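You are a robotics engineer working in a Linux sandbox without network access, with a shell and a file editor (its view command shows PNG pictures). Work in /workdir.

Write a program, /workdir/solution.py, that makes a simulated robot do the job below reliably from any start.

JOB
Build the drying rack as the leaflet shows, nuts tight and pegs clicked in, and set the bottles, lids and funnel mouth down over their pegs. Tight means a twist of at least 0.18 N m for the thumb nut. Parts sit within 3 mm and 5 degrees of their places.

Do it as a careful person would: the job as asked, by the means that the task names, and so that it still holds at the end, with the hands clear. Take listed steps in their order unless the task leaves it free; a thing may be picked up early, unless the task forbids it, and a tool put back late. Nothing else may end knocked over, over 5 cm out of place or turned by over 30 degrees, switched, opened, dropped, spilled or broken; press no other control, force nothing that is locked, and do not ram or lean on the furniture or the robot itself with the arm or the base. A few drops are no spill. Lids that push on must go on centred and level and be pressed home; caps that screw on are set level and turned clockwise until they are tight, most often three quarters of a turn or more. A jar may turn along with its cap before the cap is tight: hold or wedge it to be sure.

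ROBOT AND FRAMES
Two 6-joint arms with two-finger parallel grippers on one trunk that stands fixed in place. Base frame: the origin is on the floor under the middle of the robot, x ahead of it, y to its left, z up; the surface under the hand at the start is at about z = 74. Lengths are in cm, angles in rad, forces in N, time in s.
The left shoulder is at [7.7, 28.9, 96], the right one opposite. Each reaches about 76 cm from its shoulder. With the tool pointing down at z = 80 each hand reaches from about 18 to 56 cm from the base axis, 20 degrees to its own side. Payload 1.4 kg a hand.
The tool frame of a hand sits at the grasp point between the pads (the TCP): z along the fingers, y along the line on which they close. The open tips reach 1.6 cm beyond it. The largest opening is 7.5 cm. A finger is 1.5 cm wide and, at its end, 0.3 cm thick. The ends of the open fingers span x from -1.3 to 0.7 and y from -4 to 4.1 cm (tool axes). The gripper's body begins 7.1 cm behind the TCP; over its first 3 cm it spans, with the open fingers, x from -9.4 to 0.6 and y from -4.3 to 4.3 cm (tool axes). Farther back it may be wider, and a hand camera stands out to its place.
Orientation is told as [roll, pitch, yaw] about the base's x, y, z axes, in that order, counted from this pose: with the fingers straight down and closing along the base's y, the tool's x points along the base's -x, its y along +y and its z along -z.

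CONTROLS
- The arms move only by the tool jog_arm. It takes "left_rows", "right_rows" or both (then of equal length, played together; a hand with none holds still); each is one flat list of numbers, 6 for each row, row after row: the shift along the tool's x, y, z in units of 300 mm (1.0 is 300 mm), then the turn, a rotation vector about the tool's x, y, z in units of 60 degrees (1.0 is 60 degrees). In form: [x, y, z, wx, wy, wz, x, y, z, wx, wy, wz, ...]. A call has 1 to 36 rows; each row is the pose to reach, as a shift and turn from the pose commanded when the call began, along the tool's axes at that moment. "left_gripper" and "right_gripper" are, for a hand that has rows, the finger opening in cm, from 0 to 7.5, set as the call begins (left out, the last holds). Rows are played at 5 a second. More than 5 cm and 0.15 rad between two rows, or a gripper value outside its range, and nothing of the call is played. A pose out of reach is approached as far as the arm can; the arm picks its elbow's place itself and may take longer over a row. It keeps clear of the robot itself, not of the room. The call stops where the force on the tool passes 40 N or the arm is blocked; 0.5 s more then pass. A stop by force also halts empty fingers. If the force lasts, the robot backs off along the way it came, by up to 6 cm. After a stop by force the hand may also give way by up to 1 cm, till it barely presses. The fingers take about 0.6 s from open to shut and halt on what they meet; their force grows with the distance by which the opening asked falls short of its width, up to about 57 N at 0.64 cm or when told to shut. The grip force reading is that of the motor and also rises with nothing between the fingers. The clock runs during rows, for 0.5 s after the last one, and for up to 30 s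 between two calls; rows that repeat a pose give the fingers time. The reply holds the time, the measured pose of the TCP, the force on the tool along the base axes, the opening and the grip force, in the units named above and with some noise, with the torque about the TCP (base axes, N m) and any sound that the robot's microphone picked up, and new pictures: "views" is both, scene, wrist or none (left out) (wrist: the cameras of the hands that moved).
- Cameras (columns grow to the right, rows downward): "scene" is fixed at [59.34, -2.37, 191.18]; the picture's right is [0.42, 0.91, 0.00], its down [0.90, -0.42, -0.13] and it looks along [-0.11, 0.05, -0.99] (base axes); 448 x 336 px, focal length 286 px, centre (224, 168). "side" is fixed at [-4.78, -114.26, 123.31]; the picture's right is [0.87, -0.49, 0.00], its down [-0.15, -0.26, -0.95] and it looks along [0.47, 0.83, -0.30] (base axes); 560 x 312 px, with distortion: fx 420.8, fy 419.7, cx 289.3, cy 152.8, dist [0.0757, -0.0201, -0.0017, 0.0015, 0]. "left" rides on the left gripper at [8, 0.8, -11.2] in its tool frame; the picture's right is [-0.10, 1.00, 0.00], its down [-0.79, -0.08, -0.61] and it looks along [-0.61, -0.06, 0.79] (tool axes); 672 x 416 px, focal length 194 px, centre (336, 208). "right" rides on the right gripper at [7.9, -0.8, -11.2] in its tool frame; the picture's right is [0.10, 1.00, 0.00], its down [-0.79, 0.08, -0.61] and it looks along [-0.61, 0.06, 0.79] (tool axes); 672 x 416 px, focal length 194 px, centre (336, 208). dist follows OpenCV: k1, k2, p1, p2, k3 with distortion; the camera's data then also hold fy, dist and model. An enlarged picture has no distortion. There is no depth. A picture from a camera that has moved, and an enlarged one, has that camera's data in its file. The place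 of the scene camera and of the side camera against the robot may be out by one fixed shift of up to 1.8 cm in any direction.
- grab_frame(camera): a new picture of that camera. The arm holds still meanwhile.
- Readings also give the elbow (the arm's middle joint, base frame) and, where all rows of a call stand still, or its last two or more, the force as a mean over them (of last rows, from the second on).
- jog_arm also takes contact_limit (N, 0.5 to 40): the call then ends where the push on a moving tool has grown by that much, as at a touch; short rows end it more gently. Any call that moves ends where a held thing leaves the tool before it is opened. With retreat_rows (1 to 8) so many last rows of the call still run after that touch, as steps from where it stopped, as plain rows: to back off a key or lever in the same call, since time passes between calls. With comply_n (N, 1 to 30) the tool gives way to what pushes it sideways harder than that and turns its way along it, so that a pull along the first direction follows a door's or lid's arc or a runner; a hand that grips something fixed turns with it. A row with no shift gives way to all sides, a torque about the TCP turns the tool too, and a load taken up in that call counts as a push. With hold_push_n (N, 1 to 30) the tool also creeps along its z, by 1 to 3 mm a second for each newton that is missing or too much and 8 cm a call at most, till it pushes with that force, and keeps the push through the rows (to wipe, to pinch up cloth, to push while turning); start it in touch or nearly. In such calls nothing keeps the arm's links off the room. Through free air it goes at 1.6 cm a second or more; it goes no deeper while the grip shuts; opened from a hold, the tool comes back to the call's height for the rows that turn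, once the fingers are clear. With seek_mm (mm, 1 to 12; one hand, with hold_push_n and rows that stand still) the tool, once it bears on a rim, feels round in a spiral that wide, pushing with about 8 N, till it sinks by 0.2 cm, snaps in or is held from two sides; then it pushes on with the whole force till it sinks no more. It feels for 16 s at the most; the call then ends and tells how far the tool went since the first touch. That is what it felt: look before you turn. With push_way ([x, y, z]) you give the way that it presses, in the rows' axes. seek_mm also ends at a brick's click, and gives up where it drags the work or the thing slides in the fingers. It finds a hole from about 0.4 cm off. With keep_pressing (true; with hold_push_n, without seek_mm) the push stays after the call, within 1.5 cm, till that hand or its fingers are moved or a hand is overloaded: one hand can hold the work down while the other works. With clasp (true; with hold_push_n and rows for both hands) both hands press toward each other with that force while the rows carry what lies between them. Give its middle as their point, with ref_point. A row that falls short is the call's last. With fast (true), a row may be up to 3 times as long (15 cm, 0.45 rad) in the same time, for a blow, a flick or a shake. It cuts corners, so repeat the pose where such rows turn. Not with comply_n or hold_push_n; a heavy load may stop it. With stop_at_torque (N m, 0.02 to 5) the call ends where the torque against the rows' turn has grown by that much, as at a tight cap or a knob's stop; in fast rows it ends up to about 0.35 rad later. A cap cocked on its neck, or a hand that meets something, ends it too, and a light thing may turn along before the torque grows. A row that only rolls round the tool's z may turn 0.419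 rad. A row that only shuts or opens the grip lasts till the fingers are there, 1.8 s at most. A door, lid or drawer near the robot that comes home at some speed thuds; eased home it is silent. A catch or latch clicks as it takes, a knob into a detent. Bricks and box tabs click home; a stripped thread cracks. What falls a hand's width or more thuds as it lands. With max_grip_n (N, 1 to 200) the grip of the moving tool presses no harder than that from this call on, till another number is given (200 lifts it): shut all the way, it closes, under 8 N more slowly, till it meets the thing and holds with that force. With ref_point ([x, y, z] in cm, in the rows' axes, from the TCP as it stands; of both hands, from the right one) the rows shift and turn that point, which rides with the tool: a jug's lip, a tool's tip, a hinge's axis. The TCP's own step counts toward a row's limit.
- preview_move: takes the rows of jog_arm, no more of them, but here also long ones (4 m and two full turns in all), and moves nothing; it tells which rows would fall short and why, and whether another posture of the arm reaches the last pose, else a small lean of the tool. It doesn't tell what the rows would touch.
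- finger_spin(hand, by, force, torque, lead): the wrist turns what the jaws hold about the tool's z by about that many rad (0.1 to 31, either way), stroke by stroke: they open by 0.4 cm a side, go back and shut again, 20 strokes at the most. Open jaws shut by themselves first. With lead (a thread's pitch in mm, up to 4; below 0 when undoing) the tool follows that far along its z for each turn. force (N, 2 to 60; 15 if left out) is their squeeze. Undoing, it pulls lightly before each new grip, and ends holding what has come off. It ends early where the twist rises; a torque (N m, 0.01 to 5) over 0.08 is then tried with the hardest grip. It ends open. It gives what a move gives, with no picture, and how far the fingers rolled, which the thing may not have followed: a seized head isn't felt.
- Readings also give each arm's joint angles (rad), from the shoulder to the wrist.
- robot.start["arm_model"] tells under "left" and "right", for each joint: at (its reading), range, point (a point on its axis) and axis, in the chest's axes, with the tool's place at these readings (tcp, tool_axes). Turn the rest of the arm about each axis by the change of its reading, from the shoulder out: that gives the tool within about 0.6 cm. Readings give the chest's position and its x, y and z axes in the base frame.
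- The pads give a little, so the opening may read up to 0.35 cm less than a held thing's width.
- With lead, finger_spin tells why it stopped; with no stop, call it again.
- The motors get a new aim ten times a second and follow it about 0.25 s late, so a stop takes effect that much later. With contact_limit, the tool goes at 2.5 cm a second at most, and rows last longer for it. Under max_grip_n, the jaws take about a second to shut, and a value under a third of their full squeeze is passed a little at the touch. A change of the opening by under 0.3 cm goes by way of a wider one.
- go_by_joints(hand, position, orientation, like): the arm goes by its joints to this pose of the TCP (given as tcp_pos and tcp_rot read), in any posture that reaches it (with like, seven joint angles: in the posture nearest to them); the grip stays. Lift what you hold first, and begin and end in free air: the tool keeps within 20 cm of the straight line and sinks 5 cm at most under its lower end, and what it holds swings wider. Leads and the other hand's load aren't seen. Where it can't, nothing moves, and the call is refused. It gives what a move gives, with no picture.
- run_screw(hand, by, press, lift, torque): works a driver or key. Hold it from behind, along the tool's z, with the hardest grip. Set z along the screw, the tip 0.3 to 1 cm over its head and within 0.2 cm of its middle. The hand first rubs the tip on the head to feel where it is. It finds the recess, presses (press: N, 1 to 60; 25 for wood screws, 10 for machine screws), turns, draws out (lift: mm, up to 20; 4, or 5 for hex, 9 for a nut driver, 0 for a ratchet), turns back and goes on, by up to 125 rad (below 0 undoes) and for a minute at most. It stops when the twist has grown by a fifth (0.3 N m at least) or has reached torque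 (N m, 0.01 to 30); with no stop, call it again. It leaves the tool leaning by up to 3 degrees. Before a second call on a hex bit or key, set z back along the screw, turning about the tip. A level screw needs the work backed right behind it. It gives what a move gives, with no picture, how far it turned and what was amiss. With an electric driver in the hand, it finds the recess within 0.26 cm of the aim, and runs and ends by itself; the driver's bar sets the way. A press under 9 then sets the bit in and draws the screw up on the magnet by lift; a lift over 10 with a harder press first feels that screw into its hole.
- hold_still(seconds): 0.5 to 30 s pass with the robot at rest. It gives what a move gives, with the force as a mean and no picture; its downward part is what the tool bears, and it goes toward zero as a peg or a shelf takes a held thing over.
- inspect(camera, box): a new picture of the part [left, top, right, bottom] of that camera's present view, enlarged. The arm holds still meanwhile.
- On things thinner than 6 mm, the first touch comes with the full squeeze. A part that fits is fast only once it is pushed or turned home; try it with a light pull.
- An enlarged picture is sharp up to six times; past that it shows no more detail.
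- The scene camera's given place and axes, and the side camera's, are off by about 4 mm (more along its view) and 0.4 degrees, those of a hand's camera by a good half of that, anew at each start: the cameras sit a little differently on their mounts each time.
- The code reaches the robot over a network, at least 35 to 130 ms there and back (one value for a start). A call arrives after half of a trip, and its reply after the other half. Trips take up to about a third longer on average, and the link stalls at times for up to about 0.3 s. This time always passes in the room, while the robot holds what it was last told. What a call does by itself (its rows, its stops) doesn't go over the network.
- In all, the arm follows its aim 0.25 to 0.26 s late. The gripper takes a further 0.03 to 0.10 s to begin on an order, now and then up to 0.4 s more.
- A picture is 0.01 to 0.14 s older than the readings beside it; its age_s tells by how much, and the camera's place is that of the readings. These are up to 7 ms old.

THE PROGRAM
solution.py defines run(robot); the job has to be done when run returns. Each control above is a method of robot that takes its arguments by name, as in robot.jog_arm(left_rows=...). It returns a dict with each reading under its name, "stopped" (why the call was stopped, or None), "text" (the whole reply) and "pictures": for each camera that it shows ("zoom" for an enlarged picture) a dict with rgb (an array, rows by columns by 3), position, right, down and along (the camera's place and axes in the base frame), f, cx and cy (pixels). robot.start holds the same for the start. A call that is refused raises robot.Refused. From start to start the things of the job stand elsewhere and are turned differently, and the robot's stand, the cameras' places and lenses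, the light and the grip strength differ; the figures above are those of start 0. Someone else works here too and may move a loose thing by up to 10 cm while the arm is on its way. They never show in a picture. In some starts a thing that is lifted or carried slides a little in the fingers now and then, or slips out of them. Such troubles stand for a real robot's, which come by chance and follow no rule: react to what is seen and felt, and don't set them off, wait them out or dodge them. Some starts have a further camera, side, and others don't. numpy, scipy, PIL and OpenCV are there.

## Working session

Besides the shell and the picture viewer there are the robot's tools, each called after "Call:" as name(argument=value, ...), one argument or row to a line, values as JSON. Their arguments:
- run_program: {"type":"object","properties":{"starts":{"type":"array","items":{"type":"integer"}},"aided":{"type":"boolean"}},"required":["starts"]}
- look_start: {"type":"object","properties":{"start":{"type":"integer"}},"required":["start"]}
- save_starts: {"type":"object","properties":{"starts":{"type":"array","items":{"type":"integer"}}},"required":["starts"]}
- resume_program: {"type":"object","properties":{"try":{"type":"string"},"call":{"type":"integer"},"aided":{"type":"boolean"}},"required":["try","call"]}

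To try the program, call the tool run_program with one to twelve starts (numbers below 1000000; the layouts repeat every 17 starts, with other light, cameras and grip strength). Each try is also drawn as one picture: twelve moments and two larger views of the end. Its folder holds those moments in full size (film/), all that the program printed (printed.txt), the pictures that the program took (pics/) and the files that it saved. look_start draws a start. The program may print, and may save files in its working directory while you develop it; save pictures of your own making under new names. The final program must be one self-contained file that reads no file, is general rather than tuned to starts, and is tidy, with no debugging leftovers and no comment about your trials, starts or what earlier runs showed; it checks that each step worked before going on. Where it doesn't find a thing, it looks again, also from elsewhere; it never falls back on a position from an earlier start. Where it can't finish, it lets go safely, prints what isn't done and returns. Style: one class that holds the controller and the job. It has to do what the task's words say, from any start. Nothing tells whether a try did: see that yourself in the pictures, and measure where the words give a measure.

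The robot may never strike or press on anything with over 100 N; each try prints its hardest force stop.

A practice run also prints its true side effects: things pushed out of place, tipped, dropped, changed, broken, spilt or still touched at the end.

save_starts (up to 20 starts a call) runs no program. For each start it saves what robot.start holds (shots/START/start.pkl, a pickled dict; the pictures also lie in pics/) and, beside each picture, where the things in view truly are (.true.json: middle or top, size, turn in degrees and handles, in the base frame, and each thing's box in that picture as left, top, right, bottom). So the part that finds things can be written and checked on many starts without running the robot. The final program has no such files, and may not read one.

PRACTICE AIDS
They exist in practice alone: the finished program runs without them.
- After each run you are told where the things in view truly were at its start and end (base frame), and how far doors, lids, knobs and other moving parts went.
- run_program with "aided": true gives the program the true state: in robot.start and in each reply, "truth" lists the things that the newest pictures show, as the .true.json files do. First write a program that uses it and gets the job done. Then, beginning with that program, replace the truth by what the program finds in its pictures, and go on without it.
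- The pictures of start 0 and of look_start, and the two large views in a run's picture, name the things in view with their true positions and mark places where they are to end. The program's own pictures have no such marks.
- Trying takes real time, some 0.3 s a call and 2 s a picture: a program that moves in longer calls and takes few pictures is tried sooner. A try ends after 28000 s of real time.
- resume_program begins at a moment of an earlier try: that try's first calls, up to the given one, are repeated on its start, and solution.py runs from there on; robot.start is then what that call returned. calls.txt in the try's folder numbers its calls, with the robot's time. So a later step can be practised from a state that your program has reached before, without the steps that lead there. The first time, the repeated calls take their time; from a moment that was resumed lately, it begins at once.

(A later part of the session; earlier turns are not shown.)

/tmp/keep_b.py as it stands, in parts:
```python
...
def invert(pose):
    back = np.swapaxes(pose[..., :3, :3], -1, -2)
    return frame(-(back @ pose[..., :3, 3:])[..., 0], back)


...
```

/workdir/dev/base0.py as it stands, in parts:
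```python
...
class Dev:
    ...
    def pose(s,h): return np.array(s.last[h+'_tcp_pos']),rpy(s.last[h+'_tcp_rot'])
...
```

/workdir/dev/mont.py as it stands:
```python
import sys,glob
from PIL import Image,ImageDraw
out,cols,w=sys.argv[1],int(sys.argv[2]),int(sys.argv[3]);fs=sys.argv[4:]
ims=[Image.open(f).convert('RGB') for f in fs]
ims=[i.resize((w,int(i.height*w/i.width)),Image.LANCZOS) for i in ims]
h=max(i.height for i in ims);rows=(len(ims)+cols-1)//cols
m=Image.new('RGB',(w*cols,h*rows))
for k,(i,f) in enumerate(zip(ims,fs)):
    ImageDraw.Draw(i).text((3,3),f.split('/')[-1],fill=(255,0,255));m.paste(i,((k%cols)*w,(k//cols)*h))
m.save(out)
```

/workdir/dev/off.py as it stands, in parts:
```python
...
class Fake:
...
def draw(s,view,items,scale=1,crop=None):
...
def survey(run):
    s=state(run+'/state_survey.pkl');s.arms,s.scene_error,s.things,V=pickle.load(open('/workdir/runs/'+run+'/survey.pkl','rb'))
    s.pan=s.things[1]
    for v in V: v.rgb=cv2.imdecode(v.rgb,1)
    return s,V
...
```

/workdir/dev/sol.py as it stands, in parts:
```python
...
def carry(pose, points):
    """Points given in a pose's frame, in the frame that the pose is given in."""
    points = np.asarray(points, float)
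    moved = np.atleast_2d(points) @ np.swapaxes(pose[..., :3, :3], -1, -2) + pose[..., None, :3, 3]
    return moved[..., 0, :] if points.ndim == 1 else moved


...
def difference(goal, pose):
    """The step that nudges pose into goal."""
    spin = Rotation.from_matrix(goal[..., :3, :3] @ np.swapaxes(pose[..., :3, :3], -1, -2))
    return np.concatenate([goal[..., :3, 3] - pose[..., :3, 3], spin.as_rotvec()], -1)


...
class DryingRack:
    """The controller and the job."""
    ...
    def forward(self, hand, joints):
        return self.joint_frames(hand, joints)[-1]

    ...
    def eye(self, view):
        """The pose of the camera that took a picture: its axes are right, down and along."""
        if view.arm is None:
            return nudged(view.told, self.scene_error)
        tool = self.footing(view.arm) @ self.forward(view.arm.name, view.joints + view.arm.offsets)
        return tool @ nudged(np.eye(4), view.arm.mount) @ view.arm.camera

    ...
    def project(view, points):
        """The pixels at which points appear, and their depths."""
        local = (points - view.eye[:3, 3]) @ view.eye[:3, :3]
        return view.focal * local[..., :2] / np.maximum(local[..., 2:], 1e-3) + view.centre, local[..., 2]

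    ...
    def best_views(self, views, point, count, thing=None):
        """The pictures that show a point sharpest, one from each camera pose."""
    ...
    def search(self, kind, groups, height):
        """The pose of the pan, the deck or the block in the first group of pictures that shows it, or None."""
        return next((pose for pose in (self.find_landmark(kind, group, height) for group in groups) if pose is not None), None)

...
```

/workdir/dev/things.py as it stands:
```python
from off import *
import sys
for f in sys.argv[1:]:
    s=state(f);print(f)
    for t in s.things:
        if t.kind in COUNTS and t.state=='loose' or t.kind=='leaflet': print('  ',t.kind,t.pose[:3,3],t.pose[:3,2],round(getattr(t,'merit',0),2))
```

```bash
cd /workdir; cat > dev/x1.py <<'E'
from off import *
s,V=survey('038_start19')
t=[t for t in s.things if t.kind=='long peg' and abs(t.pose[2,2])<.5][0]
vs=s.best_views(V,carry(t.pose,[0,0,3.]),4,t)
ims=[]
for v in vs:
    u=s.project(v,carry(t.pose,[[0,0,3.]]))[0][0];im=draw(s,v,[(x,x.pose) for x in s.things if x.kind in('block','bottle','long peg')],2)
    ims.append(cv2.getRectSubPix(im,(450,450),tuple(2*u)))
cv2.imwrite('/tmp/a.jpg',np.hstack(ims[:3])[...,::-1])
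E
dev/py x1.py; F=' True \[\| False \[\|still there\|~\|settle\|travel'; grep -v "$F" runs/038_start25/out.txt | awk '/STEP 9 /{p=1} /STEP 10/{p=0} p' | grep "move \|examine\|MISHAP\|flip\|set down" | cut -c1-170 | head -44
```

```text
[1443s #774] move short peg right 7.4 [[-0.71 -0.71 0. ] [34.16 3.16 74.95]] [ 31.23 -31.66 74.98] [[-1. 0. -0. ] [ 1.1 0. 1.4]]
[1452s #776] flip 0.459 0.392
[1452s #776] (87) examine short peg score 0.46 92 moved [ 0.14 -0.01 -0.01 -1.28 -0.9 -0.01]
[1455s #779] flip 0.471 0.348
[1455s #779] (88) examine short peg score 0.47 90 moved [-0.03 0.02 0.09 0.06 0.24 0.01]
[1462s #785] move short peg right 6.3 [[-0.71 -0.71 0. ] [34.16 3.16 74.95]] [ 31.39 -31.8 78.6 ] [[-1. 0. 0.01] [ 1.01 0.04 1.48]]
[1477s #793] set down [ 0.22 -0.38 -0.02 -0.22 0.12 -0.3 ]
[1481s #796] move short peg right 2.9 final [34.16 3.16 74.95] [[-0.61 0. -0.79] [ 0.95 0. 3.71]]
[1485s #798] flip 0.651 0.717
[1485s #798] (91) examine short peg score 0.72 50 moved [ -1.81 -2.45 0.03 -1.78 0.7 178.9 ]
[1485s #798] move short peg left 3.7 final [32.35 0.71 74.98] [[ 0.87 0. -0.5 ] [-1.03 0. 2.47]]
[1498s #801] flip 0.277 0.377
[1498s #801] (92) examine short peg score 0.38 89 moved [ 1.99 1.94 -0.39 0.52 0.77 178.94]
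[1498s #801] MISHAP the short peg is not where it was
[1566s #871] move short peg right 2.9 final [34.45 2.83 75.04] [[-0.61 0. -0.79] [ 0.95 0. 3.71]]
[1593s #873] flip 0.62 0.67
[1593s #873] (93) examine short peg score 0.67 50 moved [ -2.11 -2.14 -0.06 2.33 -0.14 178.69]
[1593s #873] move short peg left 4.5 final [32.34 0.69 74.98] [[ 0.87 0. -0.5 ] [-1.03 0. 2.47]]
[1605s #876] flip 0.212 0.418
[1605s #876] (94) examine short peg score 0.42 73 moved [ 1.99 1.97 -0.3 4.56 3.88 -178.83]
[1605s #876] move short peg right 8.2 [[-0.71 -0.71 0. ] [34.16 3.16 74.95]] [34.33 2.66 74.68] [[-1. 0. -0. ] [ 1.3 0. 1.45]]
[1620s #879] flip 0.424 0.371
[1620s #879] (95) examine short peg score 0.42 88 moved [ 0.13 0.2 0.16 -1.75 1.38 0.25]
[1623s #882] flip 0.392 0.356
[1623s #882] (96) examine short peg score 0.39 87 moved [-0.06 -0.03 0. -2.18 0.31 0.17]
[1630s #888] move short peg right 6.0 [[-0.71 -0.71 0. ] [34.16 3.16 74.95]] [34.63 2.23 78.4 ] [[-1. -0.01 0.01] [ 1.25 0.05 1.22]]
[1644s #895] set down [ 0.31 -0.34 -0.11 -0.13 -0.14 -0.54]
[1648s #898] move short peg right 2.9 final [34.16 3.16 74.95] [[-0.61 0. -0.79] [ 0.95 0. 3.71]]
[1653s #900] flip 0.637 0.689
[1653s #900] (99) examine short peg score 0.69 50 moved [ -1.72 -2.4 0.02 -1.02 -0.32 178.7 ]
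[1653s #900] move short peg left 4.5 final [32.44 0.76 74.97] [[ 0.87 0. -0.5 ] [-1.03 0. 2.47]]
[1665s #903] flip 0.01 0.013
[1665s #903] (100) examine short peg score 0.01 74 moved [-0.03 0.09 -0.01 -0.18 0.17 0.23]
[1665s #903] MISHAP the short peg is not where it was
[1732s #973] move short peg left 7.8 [[-0.71 -0.71 0. ] [38.16 -7.09 74.95]] [32.63 -4.77 75.14] [[ 1. 0. -0. ] [-1.1 0. 1.3]]
[1753s #975] flip 0.529 0.37
[1753s #975] (101) examine short peg score 0.53 70 moved [ 0.1 -0.12 -0.31 0.89 4.03 -0.5 ]
[1753s #975] move short peg left 8.1 [[-0.71 -0.71 0. ] [38.16 -7.09 74.95]] [32.73 -4.89 74.83] [[ 1. 0. -0. ] [-1.3 0. 1.05]]
[1763s #977] flip 0.49 0.366
[1763s #977] (102) examine short peg score 0.49 67 moved [-0.1 0.01 -0.07 -0.13 -1.84 0.13]
[1766s #980] flip 0.389 0.296
[1766s #980] (103) examine short peg score 0.39 68 moved [ 0.07 0.02 0.13 1.12 2.06 -0.28]
[1771s #985] move short peg left 6.4 [[-0.71 -0.71 0. ] [38.16 -7.09 74.95]] [32.82 -4.9 78.23] [[ 1. -0. -0. ] [-1.15 -0.02 0.96]]
[1789s #995] set down [-0.02 0.02 -0.22 0.29 0.05 0.02]
```

View /tmp/a.jpg

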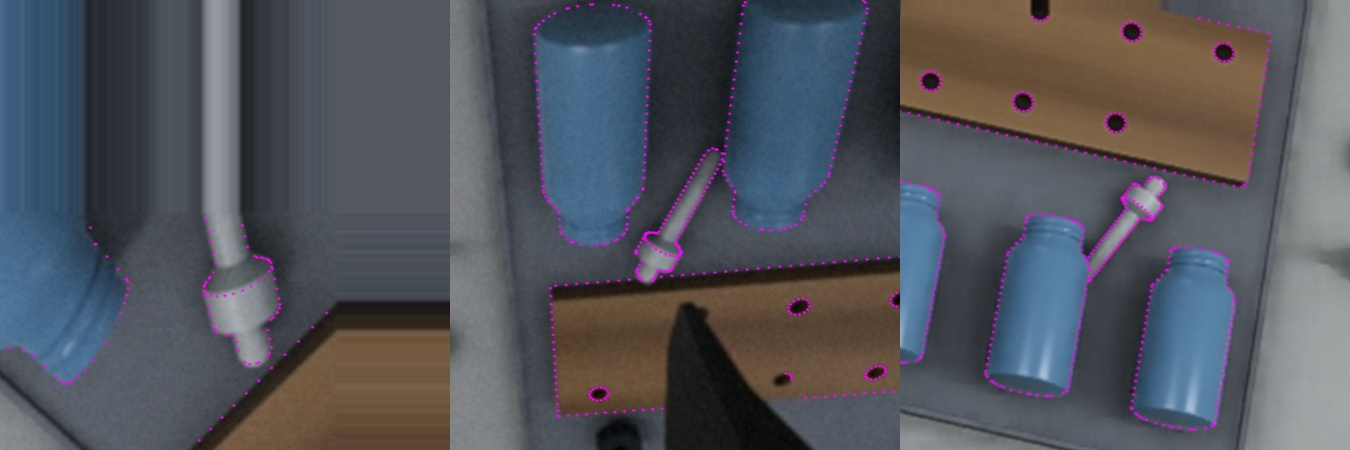

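```bash
cd /workdir; F=' True \[\| False \[\|still there\|~\|travel'; grep -v "$F" runs/038_start25/out.txt | awk '/STEP 14 /{p=1} /STEP 15/{p=0} p' | grep -v "again\|SAVED\|STEP" | cut -c1-150 | head -34; grep -H "sits" runs/038*/out.txt | grep -v nut | sed 's/runs.038_start//; s/.out.txt//; s/ #[0-9]*//' | cut -c1-70 | column -c 200
```

```text
[3180s #1762] move lid left 0.3 final [45.34 53.25 73.99] [[ 0.5 0. -0.87] [-0.32 0. 2.3 ]]
[3192s #1765] (201) examine lid score 0.57 110 moved [ -0.08 -0.08 0.05 0.17 0.61 -30.43]
[3195s #1768] (202) examine lid score 0.56 110 moved [ 0.03 0.03 0.03 -0.03 -0.01 -30.42]
[3196s #1769] settle [0.06 0.01 0.1 ]
[3196s #1769] at grasp [ 0.06 0.01 0.1 -0.09 -0.12 0.13]
[3199s #1771] shut 3.44 3.54
[3201s #1773] (203) gauge lid score 0.56 91 moved [ 0. 0.02 -0.04 0.11 -0.14 0.07]
[3201s #1773] move lid left 0.1 final [45.29 53.18 77.35] [[ 0.49 -0. -0.87] [-0.38 -0.02 2.23]]
[3209s #1777] (204) gauge lid score 0.61 91 moved [-0.05 0.01 0.02 -0.01 0.43 0.2 ]
[3209s #1777] (205) rack deck score 0.56 395 moved [-0.08 -0.01 -0.25 0.06 -0.06 0.02]
[3209s #1777] miss 3.5 [-0.15 -0.1 -0.29 -0.05 -0.3 0.05]
[3212s #1780] (206) gauge lid score 0.67 90 moved [ 0.06 -0.02 -0.03 -0.25 -0.75 0.07]
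[3212s #1780] (207) rack deck score 0.49 222 moved [ 0.02 -0.01 0.03 -0.06 -0.07 0.24]
[3212s #1780] miss 1.2 [-0.11 0.01 0.05 0.26 0.61 -0.02]
[3213s #1781] settle [ 0.04 -0.02 0.08]
[3215s #1782] set down [-0.06 0.02 -0.01 0.24 0.02 -0.13]
[3219s #1787] (208) rack deck score 0.58 258 moved [-0. 0. 0.09 -0.03 -0.03 -0.1 ]
[3219s #1787] (209) check lid score 0.82 110 moved [-0.08 -0.32 0.06 -0.12 0.12 -0.13]
[3219s #1787] sits lid [-0.03 -0.34 0. ] [ 0.09 -0.06]
[3219s #1787] MISHAP the lid does not sit right
[3264s #1830] unsteady [-0.12 -0.15 0.03]
[3291s #1859] move lid right 0.3 final [50.3 8.8 76.92] [[ 0.5 0. -0.87] [-0.32 0. 2.3 ]]
[3306s #1861] (210) examine lid score 0.75 110 moved [ -0.16 -0.05 -0.15 0.47 1.33 -41. ]
[3306s #1861] move lid right 0.3 final [50.14 8.75 76.78] [[ 0.5 0. -0.87] [-0.32 0. 2.3 ]]
[3311s #1863] (211) examine lid score 0.8 110 moved [ -0. 0.04 -0.02 -0.08 -0.03 -55.99]
[3314s #1866] (212) examine lid score 0.8 110 moved [ 0.01 -0.01 -0.02 0.05 0.14 -55.99]
[3316s #1867] settle [ 0.07 -0.07 0.03]
[3316s #1867] at grasp [ 0.07 -0.07 0.03 -0.06 0.04 -0.5 ]
[3318s #1869] shut 3.44 3.54
[3320s #1871] (213) gauge lid score 0.76 88 moved [-0.07 0.09 0.04 0.34 0.04 0.09]
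[3320s #1871] move lid right 0.7 final [50.19 8.55 80.2 ] [[ 0.49 0. -0.87] [-0.42 0.03 1.89]]
[3329s #1875] (214) gauge lid score 0.63 88 moved [-0. -0.01 0.01 0.14 -0.12 -0.11]
[3329s #1875] (215) rack deck score 0.64 231 moved [-0.08 -0.04 -0.18 0.22 0.06 0.23]
[3329s #1875] miss 3.5 [ 0.07 -0.05 -0.04 0.04 -0.04 0.13]bash: column: command not found
```

```bash
cd /workdir; for d in runs/038_start{18,22,23,25}; do echo $d; awk '/\] move .* final/{arm=$0; sub(/.*move /,"",arm); split(arm,w," "); g=arm; sub(/.*\[\[/,"",g)} /set down/{sd=$0; sub(/.*set down /,"",sd)} /sits/&&!/nut/{s=$0; sub(/.*sits /,"",s); print "  "s, w[2], "tool", substr(g,1,16), "sd", substr(sd,1,20)}' $d/out.txt; done; python3 dev/mont.py /tmp/m.jpg 2 672 runs/038_start25/dbg/{206,207,208,209}.jpg
```

```text
runs/038_start18
  funnel [ 0.23 -0.03 -0.04] [-0.73 0.42] left tool  0.77 0. -0.64]  sd [-0.07 -0.12 -0.02 -
  bottle [ 0.19 0.05 -0.25] [-0.08 -0.4 ] right tool -0.71 0.01 -0.7  sd [-0.12 -0.04 -0.26 -
  bottle [ 0.36 -0.1 -0.03] [-1.25 -0.44] right tool  0.97 -0. -0.26] sd [ 0.12 0.02 0.02 0.3
  bottle [ 0.22 0. -0.35] [-0.68 -0.24] right tool -0.79 0. -0.61]  sd [ 0.06 -0.24 -0.22 -
  lid [ 0.08 -0.03 0.08] [ 0.02 -0.14] left tool  0.6 0. -0.8 ] [ sd [ 0.05 -0.12 -0.02 -
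  lid [ 0.06 -0.04 0.07] [ 0.42 -0.14] left tool  0.5 -0. -0.87]  sd [ 0.07 -0.06 -0.06 -
  lid [0.03 0.01 0.09] [ 0.27 -0.05] left tool  0.37 0. -0.93]  sd [ 0.03 0.03 -0.07 -0
runs/038_start22
  funnel [-0.06 -0.02 -0.02] [0.32 0.13] left tool  0.5 0. -0.87] [ sd [-0.04 0.07 -0.04 0.
  bottle [ 0.05 -0. -0.34] [0.53 0.22] left tool -0.61 0.01 -0.79 sd [-0.01 0.06 -0.21 -0
  bottle [ 0.01 -0. -0.01] [ 0.8 -0.19] right tool  0.85 0. -0.52]  sd [ 0.11 0.04 0.01 0.1
  bottle [ 0.14 -0.08 -0.06] [1.34 0.16] right tool  0.79 -0.01 -0.6 sd [ 0.08 0.04 -0.04 0.
  lid [-0.01 -0.23 0.08] [0.39 0.05] left tool  0.49 -0.01 -0.8 sd [-0.01 0.01 0.04 -0.
  lid [ 0. -0.16 0.12] [-0.6 0.47] left tool -0.14 -0.01 -0.9 sd [-0.13 0.12 -0.02 0.
  lid [ 0.02 -0.16 -0.04] [ 0.25 -0.03] left tool  0.24 0. -0.97]  sd [-0.03 -0.13 0.01 0.
runs/038_start23
  funnel [ 0.13 0.09 -0.04] [0.57 0.1 ] left tool  0.87 -0. -0.49] sd [ 0.14 -0.05 -0.03 -
  bottle [-0.03 -0.03 -0.24] [-0.01 -0.24] left tool -0.71 -0. -0.71] sd [-0.04 0.03 -0.24 0.
  bottle [-0.21 -0.08 0.01] [ 1.76 -0.22] left tool  0.79 0. -0.61]  sd [-0.02 -0.07 -0.14 -
  bottle [-0.08 -0.05 -0.21] [ 0.06 -0.13] right tool -0.87 0. -0.49]  sd [-0.15 -0.04 -0.33 0
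  lid [-0.01 0.11 0.06] [ 0.06 -0.2 ] left tool  0.61 0. -0.8 ]  sd [ 0.02 0.12 -0. -0.3
  lid [0.18 0.08 0.08] [ 0.58 -0.27] left tool  0.5 -0. -0.87]  sd [ 0.16 0.07 -0.02 -0
  lid [-0.03 -0.02 0.01] [ 0.52 -0.19] left tool  0.25 0. -0.97]  sd [-0.06 0.01 -0.09 0.
runs/038_start25
  funnel [ 0.09 -0.06 0.02] [-0.07 0.24] left tool  0.77 -0.01 -0.6 sd [ 0.06 -0.06 -0.07 -
  bottle [ 0.05 0.18 -0.39] [ 0.28 -0.76] left tool -0.61 0. -0.79]  sd [-0.08 0. -0.26 -0.0
  bottle [-0.08 0.03 0.03] [-0.14 0.18] right tool  0.97 -0. -0.25] sd [ 0.05 0.03 0.08 0.3
  bottle [ 0.19 0.17 -0.41] [-0.09 -0.23] right tool -0.6 -0.01 -0.8  sd [ 0.13 -0.18 -0.27 0
  lid [-0.03 -0.34 0. ] [ 0.09 -0.06] left tool  0.49 -0. -0.87] sd [-0.06 0.02 -0.01 0.
  lid [ 0.06 -0.58 0.04] [-0.35 -0.45] right tool  0.49 0. -0.87]  sd [ 0.18 -0.21 -0.03 0
  lid [ 0.04 -0.41 0.01] [-0.75 -0.21] right tool  0.71 -0.01 -0.7 sd [ 0.2 -0.34 -0.02 0.
  lid [ 0.24 -0.15 0.12] [-0.15 -0.33] left tool  0.7 0. -0.71] [ sd [ 0.13 -0.08 0.05 -0
  lid [ 0.18 -0.38 0.02] [-0.32 -0.16] right tool  0.82 -0. -0.57] sd [ 0.28 -0.19 -0.02 0
  lid [ 0.31 -0.09 -0.02] [-0.63 0.06] left tool  0.82 0. -0.57]  sd [ 0.15 -0.05 -0.01 0
  lid [-0.01 0.02 0.18] [ 0.75 -0.28] left tool  0.5 0. -0.87] [ sd [ 0.03 0.03 0.08 -0.
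  lid [ 0.22 -0.02 0.07] [-0.41 0.03] left tool  0.38 -0. -0.92] sd [ 0.16 -0. 0.03 -0.1
  lid [-0.02 0.03 -0.01] [-0.36 0.2 ] right tool  0.38 0. -0.92]  sd [-0.04 -0.01 0.01 -0
```

View /tmp/m.jpg

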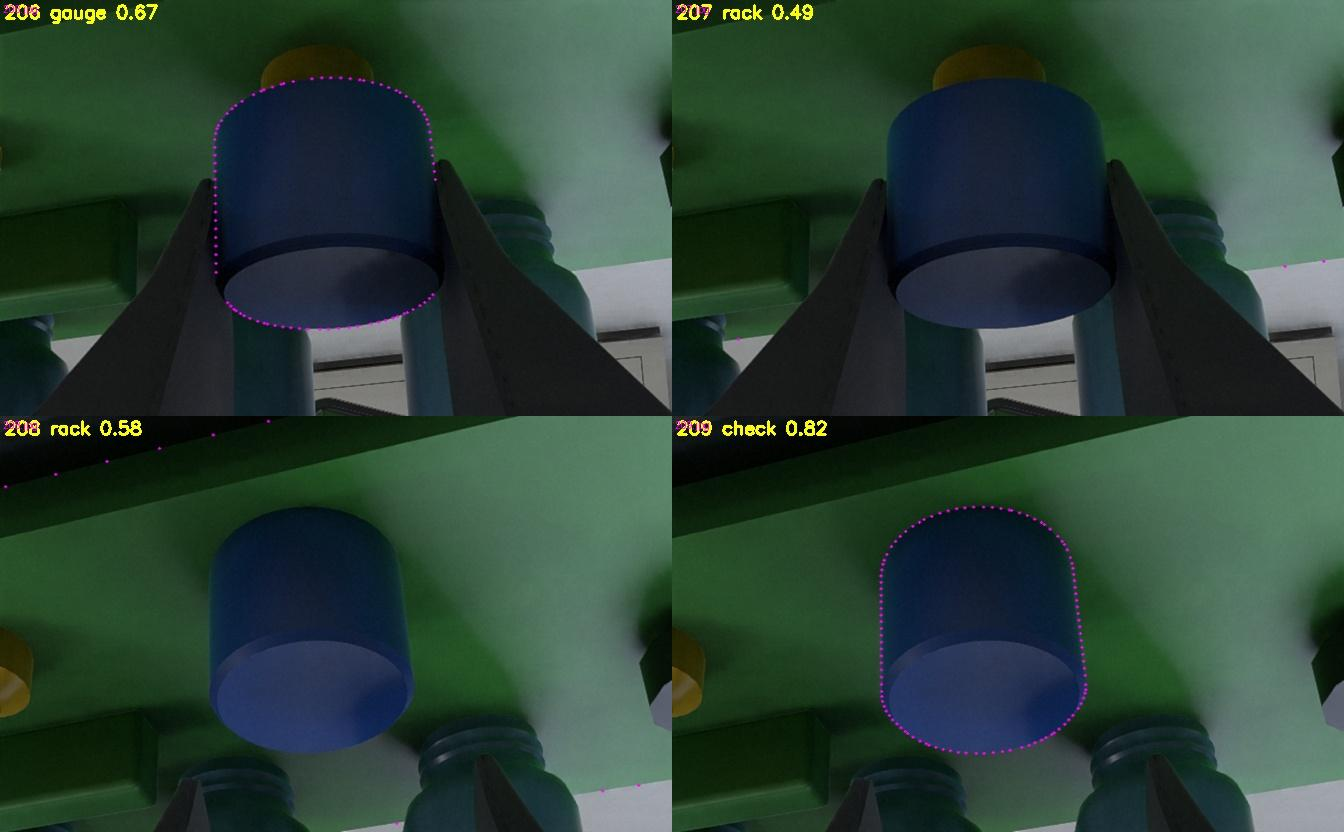

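```bash
cd /workdir; F=' True \[\| False \[\|still there\|~\|travel\|settle\|again\|SAVED\|STEP\|unsteady'; for d in runs/038_start{18,22,23,25}; do echo $d; grep -v "$F" $d/out.txt | grep -B2 -A1 "MISHAP the \(lid\|bottle\) is not where" | cut -c1-130; done;  grep -v "$F" runs/038_start25/out.txt | grep -B24 -A9 "did not find its hole" | cut -c1-130; dev/py things.py 038_start18/state_survey.pkl | grep "long peg"
```

```text
runs/038_start18
[1275s #723] move bottle right 0.2 final [ 32.25 -27.25 74.6 ] [[ 0.5 0. -0.87] [-0.32 0. 4.92]]
[1283s #725] (106) examine bottle score 0.07 78 moved [ 0.1 -0.41 -0.01 0.01 -0.01 -20.87]
[1283s #725] MISHAP the bottle is not where it was
[1352s #795] move bottle right 0.8 final [ 35.25 -25.69 77.08] [[ 0.97 0. -0.26] [-0.7 0. 6.11]]
runs/038_start22
[1608s #945] move lid left 0.3 final [38.38 41.73 74.57] [[ 0.5 0. -0.87] [-0.32 0. 2.3 ]]
[1615s #947] (143) examine lid score 0.02 110 moved [ -0.11 -0.05 0.02 -0.42 1.22 -19.82]
[1615s #947] MISHAP the lid is not where it was
[1683s #1017] move lid left 1.0 final [19.14 43.46 74.63] [[-0.13 0. -0.99] [-0.22 0. 2.48]]
runs/038_start23
[1609s #937] move lid left 0.2 final [49.74 48.48 74.63] [[ 0.38 0. -0.92] [-0.31 0. 2.34]]
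[1622s #940] (132) examine lid score 0.0 110 moved [ 0.03 0. -0.03 -0.17 -0.51 -22.78]
[1622s #940] MISHAP the lid is not where it was
[1689s #1010] move lid left 0.3 final [40.23 47.89 74.6 ] [[ 0.61 0. -0.79] [-0.32 0. 2.26]]
runs/038_start25
[3015s #1637] move bottle right 0.3 final [ 37.5 -22. 74.6] [[ 0.71 0. -0.71] [-0.32 0. 4.83]]
[3022s #1639] (182) examine bottle score 0.1 82 moved [ 0.09 -0.47 0.02 -0.04 -0.01 -14.18]
[3022s #1639] MISHAP the bottle is not where it was
[3088s #1709] move bottle right 0.9 final [ 39.12 -24.55 77.16] [[ 0.97 0. -0.26] [-0.7 0. 6.11]]
[879s #468] shut 0.7 0.86
[881s #470] (49) gauge long peg score 0.54 69 moved [ 0.01 -0.03 0.05 -0.27 -0.16 0.09]
[881s #470] move long peg right 0.2 final [ 40.45 -44.92 77.6 ] [[ 0.5 0.01 -0.87] [-0.22 0.03 4.52]]
[889s #474] (50) gauge long peg score 0.57 63 moved [-0.01 0.01 -0.04 -0.48 1.14 0.02]
[889s #474] (51) rack deck score 0.57 596 moved [ 0.03 0.06 0.07 0.16 -0.13 0.27]
[889s #474] miss 3.0 [-0.11 0.55 0.41 0.98 -1.37 0.78]
[892s #477] (52) gauge long peg score 0.54 69 moved [ 0.01 0.01 0.03 0.74 -0.98 0.04]
[892s #477] (53) rack deck score 0.55 584 moved [-0.01 -0.02 0. -0.02 0.02 0.05]
[892s #477] miss 1.5 [-0.05 0.28 0.17 -0.62 0.71 -0.21]
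[900s #478] tapped 0.08 [ 0.31 -0.26 0.85 0.12 -0.34 0.06]
[905s #479] tapped 0.18 [ 0.19 -0.3 0.84 0.03 -0.07 0.13]
[914s #481] tapped 0.28 [ 0.3 -0.31 0.83 -0.2 0.33 -0.04]
[923s #483] tapped 0.2 [ 0.1 -0.56 0.81 -0.48 0.22 -0.19]
[932s #485] tapped 0.38 [ 0.18 -0.54 0.82 -0.51 0.47 -0.23]
[940s #487] tapped 0.48 [ 0.37 -0.44 0.82 -0.19 0.33 -0.06]
[942s #490] (54) gauge long peg score 0.53 69 moved [ 0. 0. 0. 0.03 -0.1 -0. ]
[942s #490] (55) rack deck score 0.54 579 moved [-0.02 0.03 -0.02 -0.05 0.09 0.05]
[942s #490] miss 1.7 [-0.12 0.63 0.26 0.37 -0.18 0.25]
[950s #491] tapped 0.08 [ 0.21 -0.59 0.87 -0.32 0.08 -0.31]
[956s #492] tapped 0.18 [ 0.18 -0.6 0.85 -0.43 0.28 -0.23]
[964s #494] tapped 0.28 [ 0.3 -0.53 0.86 -0.26 -0.01 -0.21]
[974s #496] tapped 0.2 [ 0.38 -0.47 0.83 -0.23 -0.06 -0.09]
[982s #498] tapped 0.38 [ 0.35 -0.54 0.83 -0.57 0.33 -0.16]
[991s #500] tapped 0.48 [ 0.47 -0.38 0.84 -0.23 0.14 -0.06]
[991s #500] MISHAP the peg did not find its hole
[999s #503] (56) gauge long peg score 0.54 69 moved [-0.04 0.01 0.02 0.05 0.38 0.03]
[1006s #509] set down [-0.06 -0.25 0.02 -0.18 0.16 0.06]
[1073s #580] move long peg right 0.5 final [ 67.59 -35.75 74.86] [[ 0.75 0. -0.66] [-0.31 0. 3.47]]
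[1086s #582] (57) examine long peg score 0.59 100 moved [-0.06 -0.05 -0.24 0.13 0.62 5.31]
[1090s #585] (58) examine long peg score 0.45 100 moved [ 0.02 0.03 0.01 0.02 -0.01 5.32]
[1093s #588] at grasp [-0.03 -0.08 0.06 0.11 0.14 0.06]
[1095s #590] shut 0.0 0.86
[1096s #591] MISHAP the fingers missed the long peg
[1167s #661] move long peg right 0.8 final [ 40.36 -45.05 74.19] [[ 0.87 0. -0.5 ] [-0.3 0. 4.28]]
   long peg [ 64.6  -34.59  74.22] [ 0. -0.  1.] 0.36
   long peg [ 59.3  -53.37  74.09] [-0.  0.  1.] 0.38
   long peg [ 52.64 -53.17  73.97] [ 0.01 -0.01  1.  ] 0.42
   long peg [ 48.05 -47.3   75.33] [-0.02 -0.99 -0.16] 0.4
```

```bash
cd /workdir; cat > dev/x3.py <<'E'
import re,sys,glob,numpy as np
np.set_printoptions(precision=2,suppress=True,linewidth=200)
for f in sorted(glob.glob('/workdir/runs/%s*/out.txt'%sys.argv[1])):
    R={'left':[],'right':[]}
    for l in open(f):
        m=re.match(r'\[(\d+)s #(\d+)\] ~ (\w+) (\S+) (\d) \[(.*?)\] \[(.*?)\]',l)
        if m: R[m[3]].append(np.r_[np.array(m[6].split(),float),np.array(m[7].split(),float),int(m[1]),float(m[4])])
    for h,r in R.items():
        r=np.array(r)
        if len(r)<20: continue
        miss,mv,bias,drag,lean=r[:,:6],r[:,6:12],r[:,12:18],r[:,18:24],r[:,30:36]
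        big=np.abs(mv)>.5
        print(f[14:25],h,'bias rms',np.sqrt((bias**2).mean(0)),'drag',drag.mean(0),'miss big',np.sqrt((miss**2*big).sum(0)/big.sum(0)),'small',np.sqrt((miss**2*~big).sum(0)/(~big).sum(0)))
E
python3 dev/x3.py 038; grep "#47[1-7]\] ~\|#48[89]\] ~" runs/038_start25/out.txt | cut -c1-230
```

```text
038_start17 left bias rms [0.06 0.13 0.18 0.07 0.04 0.05] drag [ 0.08  0.04 -0.03 -0.01  0.03  0.07] miss big [0.15 0.25 0.37 0.3  0.15 0.18] small [0.09 0.31 0.55 0.26 0.31 0.27]
038_start17 right bias rms [0.05 0.1  0.26 0.15 0.14 0.04] drag [-0.04  0.01 -0.03 -0.05  0.04  0.08] miss big [0.12 0.27 0.43 0.37 0.17 0.19] small [0.08 0.38 0.56 0.54 0.22 0.27]
038_start18 left bias rms [0.07 0.06 0.07 0.06 0.06 0.08] drag [ 0.03  0.01 -0.   -0.03  0.02  0.01] miss big [0.15 0.24 0.38 0.29 0.18 0.23] small [0.1  0.25 0.22 0.21 0.24 0.19]
038_start18 right bias rms [0.15 0.1  0.28 0.19 0.05 0.04] drag [-0.03  0.03  0.   -0.    0.04  0.04] miss big [0.17 0.24 0.38 0.35 0.21 0.28] small [0.12 0.17 0.41 0.28 0.18 0.24]
038_start19 left bias rms [0.05 0.15 0.08 0.1  0.03 0.05] drag [ 0.02 -0.02  0.01  0.02  0.06  0.04] miss big [0.16 0.23 0.35 0.29 0.13 0.22] small [0.11 0.12 0.23 0.3  0.21 0.22]
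038_start19 right bias rms [0.07 0.19 0.19 0.12 0.03 0.04] drag [ 0.04 -0.03 -0.1  -0.01  0.01  0.1 ] miss big [0.21 0.33 1.53 1.26 0.22 0.28] small [0.15 0.5  1.23 0.35 0.4  0.26]
038_start22 left bias rms [0.05 0.1  0.14 0.06 0.06 0.06] drag [-0.    0.04 -0.   -0.07  0.02  0.05] miss big [0.21 0.22 0.36 0.31 0.21 0.29] small [0.13 0.17 0.41 0.16 0.21 0.27]
038_start22 right bias rms [0.32 0.13 0.45 0.35 0.08 0.16] drag [-0.06 -0.03  0.02 -0.04 -0.01  0.02] miss big [0.31 0.37 0.49 0.4  0.24 0.41] small [0.16 0.3  0.37 0.27 0.2  0.19]
038_start23 left bias rms [0.07 0.14 0.12 0.14 0.06 0.04] drag [ 0.01  0.03 -0.04  0.   -0.01  0.04] miss big [0.19 0.26 0.42 0.35 0.2  0.23] small [0.09 0.24 0.38 0.32 0.16 0.18]
038_start23 right bias rms [0.14 0.14 0.49 0.32 0.11 0.03] drag [-0.01 -0.01 -0.03 -0.05  0.05 -0.01] miss big [0.19 0.42 0.94 0.64 0.24 0.21] small [0.14 0.42 0.69 0.82 0.33 0.44]
038_start25 left bias rms [0.1  0.17 0.08 0.06 0.04 0.07] drag [ 0.05 -0.03 -0.05  0.    0.04  0.08] miss big [0.15 0.22 0.36 0.3  0.22 0.23] small [0.11 0.32 0.26 0.23 0.23 0.25]
038_start25 right bias rms [0.21 0.38 0.34 0.15 0.04 0.13] drag [ 0.23 -0.   -0.11  0.09 -0.01  0.02] miss big [0.27 0.33 0.58 0.45 0.26 0.36] small [0.39 0.33 0.4  0.4  0.24 0.28]
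[888s #471] ~ right 20.0 4 [ 0.46 -0.98 1.49 -0.63 -0.1 -0.03 52.81 42.56 -79.64 36.91 1.31 0.98 0.04 -0.15 0.21 -0.16 0.01 -0.01 0.02 -0.03 -0.06 0.09 -0.01 0. 29.47 59.41 -42.62 42.66 0.72 0.32] [ 1. 1. -1. -1. 1. 1.]
[889s #472] ~ right 6.0 3 [ 0.4 -0.24 -0.14 0.15 0.27 0.02 0.64 -0.47 3.95 -3.59 -0.11 -0.01 0.07 -0.19 0.25 -0.2 -0. -0.01 0.06 -0.07 -0.1 0.13 -0.02 -0. 29.65 59.92 -40.17 39.7 0.71 0.34] [ 1. -1. 1. -1. -1. 1.]
[892s #475] ~ right 6.0 3 [ 0.33 -0.19 0.03 -0.14 -0.32 0.5 0.45 -1.41 5.8 -6.06 0.32 -0.18 0.11 -0.19 0.24 -0.18 -0. -0.01 0.09 -0.07 -0.11 0.12 -0.02 -0. 29.7 58.75 -34.23 33.49 0.76 0.14] [ 1. -1. 1. -1. 1. -1.]
[942s #488] ~ right 6.0 3 [ 0.51 -0.32 0.13 -0.34 0.04 0.37 0.9 -1.47 0.93 0.18 -0.24 0.47 0.11 -0.2 0.24 -0.2 -0. -0.01 0.09 -0.06 -0.11 0.13 -0.02 -0. 29.74 60.41 -38.26 37.12 0.64 0.04] [ 1. -1. 1. 1. -1. 1.]
```

```bash
cd /workdir; cat > dev/x4.py <<'E'
from off import *
import re
def rows(f,h):
    R=[]
    for l in open(f'/workdir/runs/{f}/out.txt'):
        m=re.match(r'\[(\d+)s #(\d+)\] ~ (\w+) (\S+) (\d) \[(.*?)\] \[(.*?)\]',l)
        if m and m[3]==h: R.append(np.r_[np.array(m[6].split(),float),np.array(m[7].split(),float),int(m[1]),float(m[4])])
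    return np.array(R)
if __name__=='__main__':
  s=DryingRack(Fake(0))
  for f,h in (('038_start25','right'),('038_start22','right'),('038_start23','right'),('038_start25','left')):
    r=rows(f,h);miss,mv,bias,drag,q,lean=(r[:,i:i+6] for i in range(0,36,6));t=r[:,36]
    e=miss+bias+lean*drag   # what the command would have needed beyond the model
    T=s.forward(h,np.radians(q));d=difference(invert(T)@s.forward(h,np.radians(q+e)),np.eye(4))*[1,1,1,57,57,57]
    db=difference(s.forward(h,np.radians(q+e)),T)*[1,1,1,57,57,57]
    print(f,h)
    for a in range(0,min(2400,int(t.max())),200):
        k=(t>=a)&(t<a+200)
        if k.sum()>5: print('  ',a,k.sum(),'joint',np.median(e[k],0),'tool',np.median(d[k],0),'base',np.median(db[k],0)[:3])
E
dev/py x4.py
```

```text
038_start25 right
   0 18 joint [ 0.   -0.11 -0.1  -0.03 -0.11  0.03] tool [-0.09 -0.02 -0.12  0.1  -0.21  0.01] base [ 0.11 -0.02  0.16]
   200 21 joint [ 0.02 -0.12 -0.01 -0.15 -0.02  0.02] tool [-0.04 -0.1  -0.09  0.23  0.01 -0.1 ] base [0.07 0.09 0.08]
   400 12 joint [ 0.01 -0.24  0.15 -0.3   0.01  0.01] tool [-0.14 -0.03 -0.06  0.09 -0.25  0.  ] base [0.08 0.08 0.15]
   800 10 joint [ 0.49 -0.45  0.36 -0.21  0.18  0.18] tool [ 0.02  0.45 -0.21 -0.33 -0.26 -0.16] base [-0.1   0.38  0.22]
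   1000 24 joint [ 0.41 -0.58  0.59 -0.17  0.08  0.27] tool [ 0.11  0.35 -0.17 -0.2  -0.08 -0.11] base [-0.2   0.37  0.13]
   1200 20 joint [ 0.51 -0.46  0.51 -0.48 -0.19  0.26] tool [-0.16  0.42 -0.22 -0.23 -0.4  -0.09] base [-0.1   0.47  0.21]
   1400 23 joint [ 0.59 -0.39  0.31 -0.26  0.08  0.23] tool [ 0.05  0.44 -0.11 -0.24 -0.24 -0.3 ] base [-0.24  0.4   0.09]
   1600 18 joint [ 0.47 -0.54  0.51 -0.17  0.09  0.11] tool [ 0.18  0.35 -0.16 -0.21 -0.2  -0.27] base [-0.24  0.37  0.12]
   1800 16 joint [ 0.55 -0.47  0.38 -0.23 -0.    0.26] tool [ 0.1   0.3  -0.03 -0.17 -0.15 -0.18] base [-0.23  0.31  0.08]
   2000 17 joint [ 0.42 -0.35  0.46 -0.12  0.04  0.18] tool [ 0.13  0.31 -0.07 -0.27 -0.17 -0.29] base [-0.2   0.35  0.12]
   2200 15 joint [ 0.32 -0.56  0.43 -0.08  0.15  0.19] tool [ 0.21  0.19 -0.06 -0.33 -0.02 -0.25] base [-0.16  0.29  0.14]
038_start22 right
   0 19 joint [-0.01 -0.08 -0.12  0.01 -0.05  0.  ] tool [-0.03  0.01 -0.08  0.03  0.01  0.01] base [0.05 0.01 0.08]
   200 21 joint [ 0.04 -0.15 -0.13  0.1   0.01 -0.04] tool [ 0.03 -0.08 -0.12  0.08  0.14 -0.12] base [0.08 0.07 0.13]
   400 12 joint [ 0.01 -0.21 -0.18  0.03 -0.04  0.04] tool [-0.17 -0.04 -0.15  0.06 -0.18 -0.01] base [0.07 0.08 0.18]
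   600 12 joint [-0.38  0.1  -0.58  0.44  0.1  -0.12] tool [-0.21 -0.27 -0.11  0.01 -0.04  0.21] base [ 0.2  -0.26  0.2 ]
   800 36 joint [-0.37 -0.01 -0.65  0.56  0.11 -0.13] tool [-0.13 -0.27 -0.19 -0.03  0.09  0.21] base [ 0.16 -0.26  0.21]
   1000 22 joint [-0.56  0.36 -0.82  0.55  0.19 -0.23] tool [-0.24 -0.31 -0.11  0.05  0.01  0.25] base [ 0.2  -0.32  0.18]
   1200 11 joint [-0.63  0.18 -0.59  0.41  0.05 -0.41] tool [-0.16 -0.14 -0.15 -0.1   0.05  0.24] base [ 0.18 -0.18  0.17]
   1400 30 joint [-0.54 -0.15 -0.37  0.4   0.04 -0.21] tool [-0.12 -0.19 -0.08  0.04 -0.06  0.26] base [ 0.18 -0.21  0.24]
   1600 8 joint [-0.65  0.46 -0.83  0.35  0.22 -0.47] tool [-0.34 -0.19 -0.14 -0.05 -0.03  0.16] base [ 0.23 -0.25  0.18]
   1800 8 joint [-0.45  0.41 -0.82  0.4  -0.07 -0.42] tool [-0.32 -0.15 -0.13  0.24  0.    0.05] base [ 0.18 -0.25  0.2 ]
038_start23 right
   0 9 joint [ 0.03 -0.1  -0.21  0.01 -0.08  0.05] tool [-0.06  0.03 -0.06 -0.03 -0.14 -0.05] base [0.09 0.06 0.1 ]
   200 21 joint [ 0.41 -0.36  0.16 -0.3  -0.29 -0.03] tool [-0.32  0.27 -0.22 -0.14 -0.55 -0.16] base [0.06 0.29 0.37]
   400 24 joint [ 0.31 -0.18  0.34 -0.27 -0.03  0.05] tool [-0.11  0.11  0.05 -0.09 -0.03 -0.12] base [-0.12  0.21  0.03]
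   600 19 joint [ 0.02  0.23 -0.29  0.01  0.09 -0.04] tool [-0.06  0.08 -0.02 -0.03 -0.11  0.02] base [-0.03  0.05  0.01]
   1000 25 joint [ 0.1  -0.17 -0.62  0.46  0.06  0.04] tool [-0.53  0.04 -0.11 -0.06 -0.37 -0.  ] base [0.26 0.16 0.48]
   1200 9 joint [ 0.02  0.21 -1.28  0.69  0.09 -0.06] tool [-0.47 -0.03 -0.27 -0.05 -0.38 -0.04] base [0.28 0.18 0.43]
   1400 16 joint [ 0.12  0.12 -1.02  0.58  0.03 -0.02] tool [-0.24  0.04 -0.25  0.   -0.36 -0.07] base [0.23 0.1  0.38]
   1600 10 joint [ 0.14  0.29 -1.04  0.55  0.04  0.12] tool [-0.13  0.12 -0.23 -0.1  -0.18 -0.06] base [0.18 0.14 0.35]
   1800 8 joint [ 0.12  0.21 -1.1   0.62  0.01  0.16] tool [-0.26  0.18 -0.27 -0.19 -0.17  0.06] base [0.18 0.14 0.36]
038_start25 left
   0 16 joint [ 0.06 -0.04 -0.17 -0.11 -0.    0.02] tool [-0.15  0.05 -0.1  -0.14 -0.3   0.03] base [0.1  0.02 0.13]
   400 14 joint [ 0.04 -0.11 -0.   -0.08  0.    0.  ] tool [-0.02 -0.16 -0.17  0.36  0.1  -0.08] base [0.17 0.01 0.17]
   600 24 joint [ 0.01 -0.07 -0.16 -0.12 -0.   -0.02] tool [-0.04 -0.01 -0.1   0.09 -0.03 -0.01] base [ 0.12 -0.02  0.16]
   800 8 joint [ 0.01 -0.14 -0.02 -0.02 -0.07  0.05] tool [-0.28 -0.01 -0.04  0.04 -0.24  0.07] base [ 0.07 -0.09  0.25]
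   1000 16 joint [ 0.03  0.05 -0.23  0.11  0.1  -0.1 ] tool [-0.08  0.03 -0.1  -0.11 -0.15 -0.04] base [0.05 0.02 0.12]
   1200 9 joint [ 0.01 -0.19  0.27 -0.38  0.13  0.1 ] tool [-0.11  0.04 -0.08 -0.11 -0.27  0.17] base [ 0.04 -0.02  0.09]
   1400 11 joint [ 0.04 -0.12 -0.21  0.12 -0.06  0.  ] tool [-0.1  -0.   -0.14  0.06 -0.15 -0.  ] base [0.07 0.   0.18]
   1600 21 joint [ 0.11 -0.21  0.01 -0.07 -0.06  0.12] tool [-0.04  0.08 -0.1  -0.06 -0.12  0.02] base [-0.04  0.07  0.09]
   1800 17 joint [ 0.04 -0.12 -0.11  0.05 -0.04 -0.06] tool [-0.04  0.04 -0.09 -0.04 -0.11 -0.03] base [-0.03  0.02  0.13]
   2000 15 joint [ 0.07 -0.08 -0.03 -0.08  0.02  0.22] tool [-0.07  0.06 -0.1   0.13 -0.16  0.04] base [0.06 0.06 0.1 ]
   2200 19 joint [ 0.04 -0.15 -0.05  0.06 -0.05  0.17] tool [-0.05  0.06 -0.11 -0.02 -0.2  -0.02] base [-0.01  0.04  0.13]
```

```bash
cd /workdir; cat > dev/x5.py <<'E'
from x4 import *
s=DryingRack(Fake(0))
for f in ('038_start25','038_start22','038_start23','038_start18','038_start19'):
    n=0
    for l in open(f'/workdir/runs/{f}/out.txt'):
        if 'STOP' in l: n=4;h=re.search(r'\((\w+) hand',l)[1];print(f,l[:70]);continue
        m=re.match(r'\[(\d+)s #(\d+)\] ~ (\w+) (\S+) (\d) \[(.*?)\] \[(.*?)\]',l)
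        if m and n and m[3]==h:
            n-=1;r=np.array(m[6].split(),float);miss,mv,bias,drag,q=r.reshape(5,6);e=miss+bias
            print('    #',m[2],difference(s.forward(h,np.radians(q+e)),s.forward(h,np.radians(q)))*[1,1,1,57,57,57])
E
dev/py x5.py | head -64; grep -c go_by runs/038_start25/calls.txt; grep -h -A3 -B1 go_by runs/038_start25/calls.txt | head
```

```text
038_start25 [424s #239] STOP stopped in row 15 (right hand): the torque grew by th
    # 243 [-0.04  0.09  0.1   0.31 -0.19 -0.81]
    # 245 [ 0.3   0.07 -0.06  0.27 -0.53 -0.17]
    # 248 [ 0.44  0.19  0.71  0.51 -0.97 -0.14]
    # 250 [ 0.15  0.11  0.33  0.06 -0.52 -0.19]
038_start25 [513s #288] STOP stopped in row 7 (left hand): the torque grew by the 
    # 292 [ 0.2  -0.    0.27 -0.02 -0.52 -0.33]
    # 294 [ 0.17  0.29  0.04  0.07 -0.46  0.14]
    # 298 [ 0.04 -0.04  0.18 -0.13 -0.23  0.03]
    # 307 [ 0.19  0.04  0.2  -0.13 -0.22  0.16]
038_start25 [716s #383] STOP stopped in row 20 (left hand): the torque grew by the
    # 388 [ 0.15 -0.03  0.26 -0.12 -0.49 -0.87]
    # 390 [ 0.02 -0.12  0.21  0.1  -0.31  0.28]
    # 394 [-0.04 -0.05  0.21  0.11 -0.33  0.06]
038_start25 [737s #398] STOP stopped in row 3 (left hand): the torque grew by the 
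    # 402 [ 0.17 -0.07  0.21 -0.04 -0.3  -1.23]
    # 404 [ 0.12  0.14 -0.09  0.05 -0.03 -0.19]
    # 407 [ 0.22 -0.01  0.18  0.03 -0.21  0.53]
    # 409 [ 0.2  -0.09  0.18 -0.22 -0.13  0.01]
038_start22 [244s #152] STOP stopped in row 5 (right hand): the torque grew by the
    # 156 [ 0.07  0.12  0.21  0.47 -0.46 -0.29]
    # 158 [ 0.17  0.04  0.73  0.52 -0.59  0.04]
    # 162 [-0.16  0.    0.12  0.41 -0.04  0.05]
    # 171 [ 0.05  0.04  0.13 -0.19 -0.26  0.15]
038_start22 [422s #234] STOP stopped in row 12 (right hand): the torque grew by th
    # 238 [ 0.28  0.27  0.26  0.2  -0.13 -0.68]
    # 240 [ 0.    0.17  0.32  0.09 -0.11  0.08]
    # 245 [-0.1   0.08 -0.01  0.05 -0.12  0.11]
    # 247 [-0.06  0.01  0.03  0.03  0.01 -0.03]
038_start22 [717s #374] STOP stopped in row 10 (left hand): the torque grew by the
    # 378 [ 0.16 -0.19  0.13  0.03 -0.45 -1.83]
    # 380 [ 0.05  0.05  0.09  0.03 -0.18  0.07]
    # 557 [-0.18 -0.17  0.08 -0.08  0.09  0.01]
    # 561 [ 0.02 -0.11  0.07  0.12 -0.21 -0.25]
038_start23 [141s #92] STOP stopped in row 29 (left hand): the force on the tool p
    # 93 [ 0.11 -0.01  0.23 -0.09 -0.25  0.04]
    # 95 [ 0.5   0.03  0.57  0.12 -1.08 -0.13]
    # 97 [ 0.51  0.05  0.23  0.12 -0.95 -0.  ]
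    # 105 [ 0.27  0.02  0.18  0.16 -0.4   0.04]
038_start23 [516s #314] STOP stopped in row 21 (right hand): the torque grew by th
    # 318 [ 0.13  0.13  0.35  0.57 -0.66 -0.93]
    # 320 [-0.08  0.22 -0.53  0.03  0.35 -0.04]
    # 324 [ 0.05  0.11  0.18  0.18 -0.18 -0.02]
    # 331 [-0.09  0.   -0.32  0.06 -0.17  0.02]
038_start23 [616s #361] STOP stopped in row 21 (right hand): the torque grew by th
    # 365 [ 0.2   0.17  0.6   0.61 -0.95 -1.1 ]
    # 367 [-0.03  0.15 -0.04  0.01 -0.08  0.04]
    # 371 [-0.13 -0.03 -0.09 -0.17  0.68  0.16]
038_start23 [641s #375] STOP stopped in row 19 (right hand): the torque grew by th
    # 381 [ 0.    0.15  0.22  0.22 -0.27 -0.9 ]
    # 383 [-0.07  0.09 -0.28  0.02 -0.04 -0.09]
    # 387 [ 0.38  0.14  0.51  0.3  -1.19  0.13]
038_start23 [665s #391] STOP stopped in row 7 (right hand): the torque grew by the
    # 395 [-0.58 -0.18 -0.97 -0.91  1.84 -1.82]
    # 397 [ 0.16  0.03  0.07  0.13 -0.37  0.13]
    # 401 [ 0.19  0.26  0.1  -0.31 -0.21  0.47]
    # 404 [ 0.16 -0.05  0.36 -0.   -0.67  0.16]
038_start23 [958s #534] STOP stopped in row 10 (left hand): the torque grew by the
    # 541 [ 0.15  0.01 -0.04  0.02 -0.02 -0.9 ]
    # 544 [-0.14 -0.09  0.17  0.1   0.3  -0.13]
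    # 548 [ 0.13 -0.04  0.23 -0.04 -0.46 -0.1 ]
038_start23 [985s #552] STOP stopped in row 3 (left hand): the torque grew by the 
    # 556 [ 0.19  0.01  0.26 -0.08 -0.12 -0.48]
    # 558 [ 0.12 -0.26 -0.03 -0.2  -0.29 -0.01]
4
243 429.5 s jog_arm
244 430.3 s go_by_joints
245 436.9 s jog_arm
246 436.9 s inspect
247 438.1 s jog_arm
--
292 518.5 s jog_arm
293 519.3 s go_by_joints
294 523.1 s jog_arm
295 523.1 s grab_frame
```

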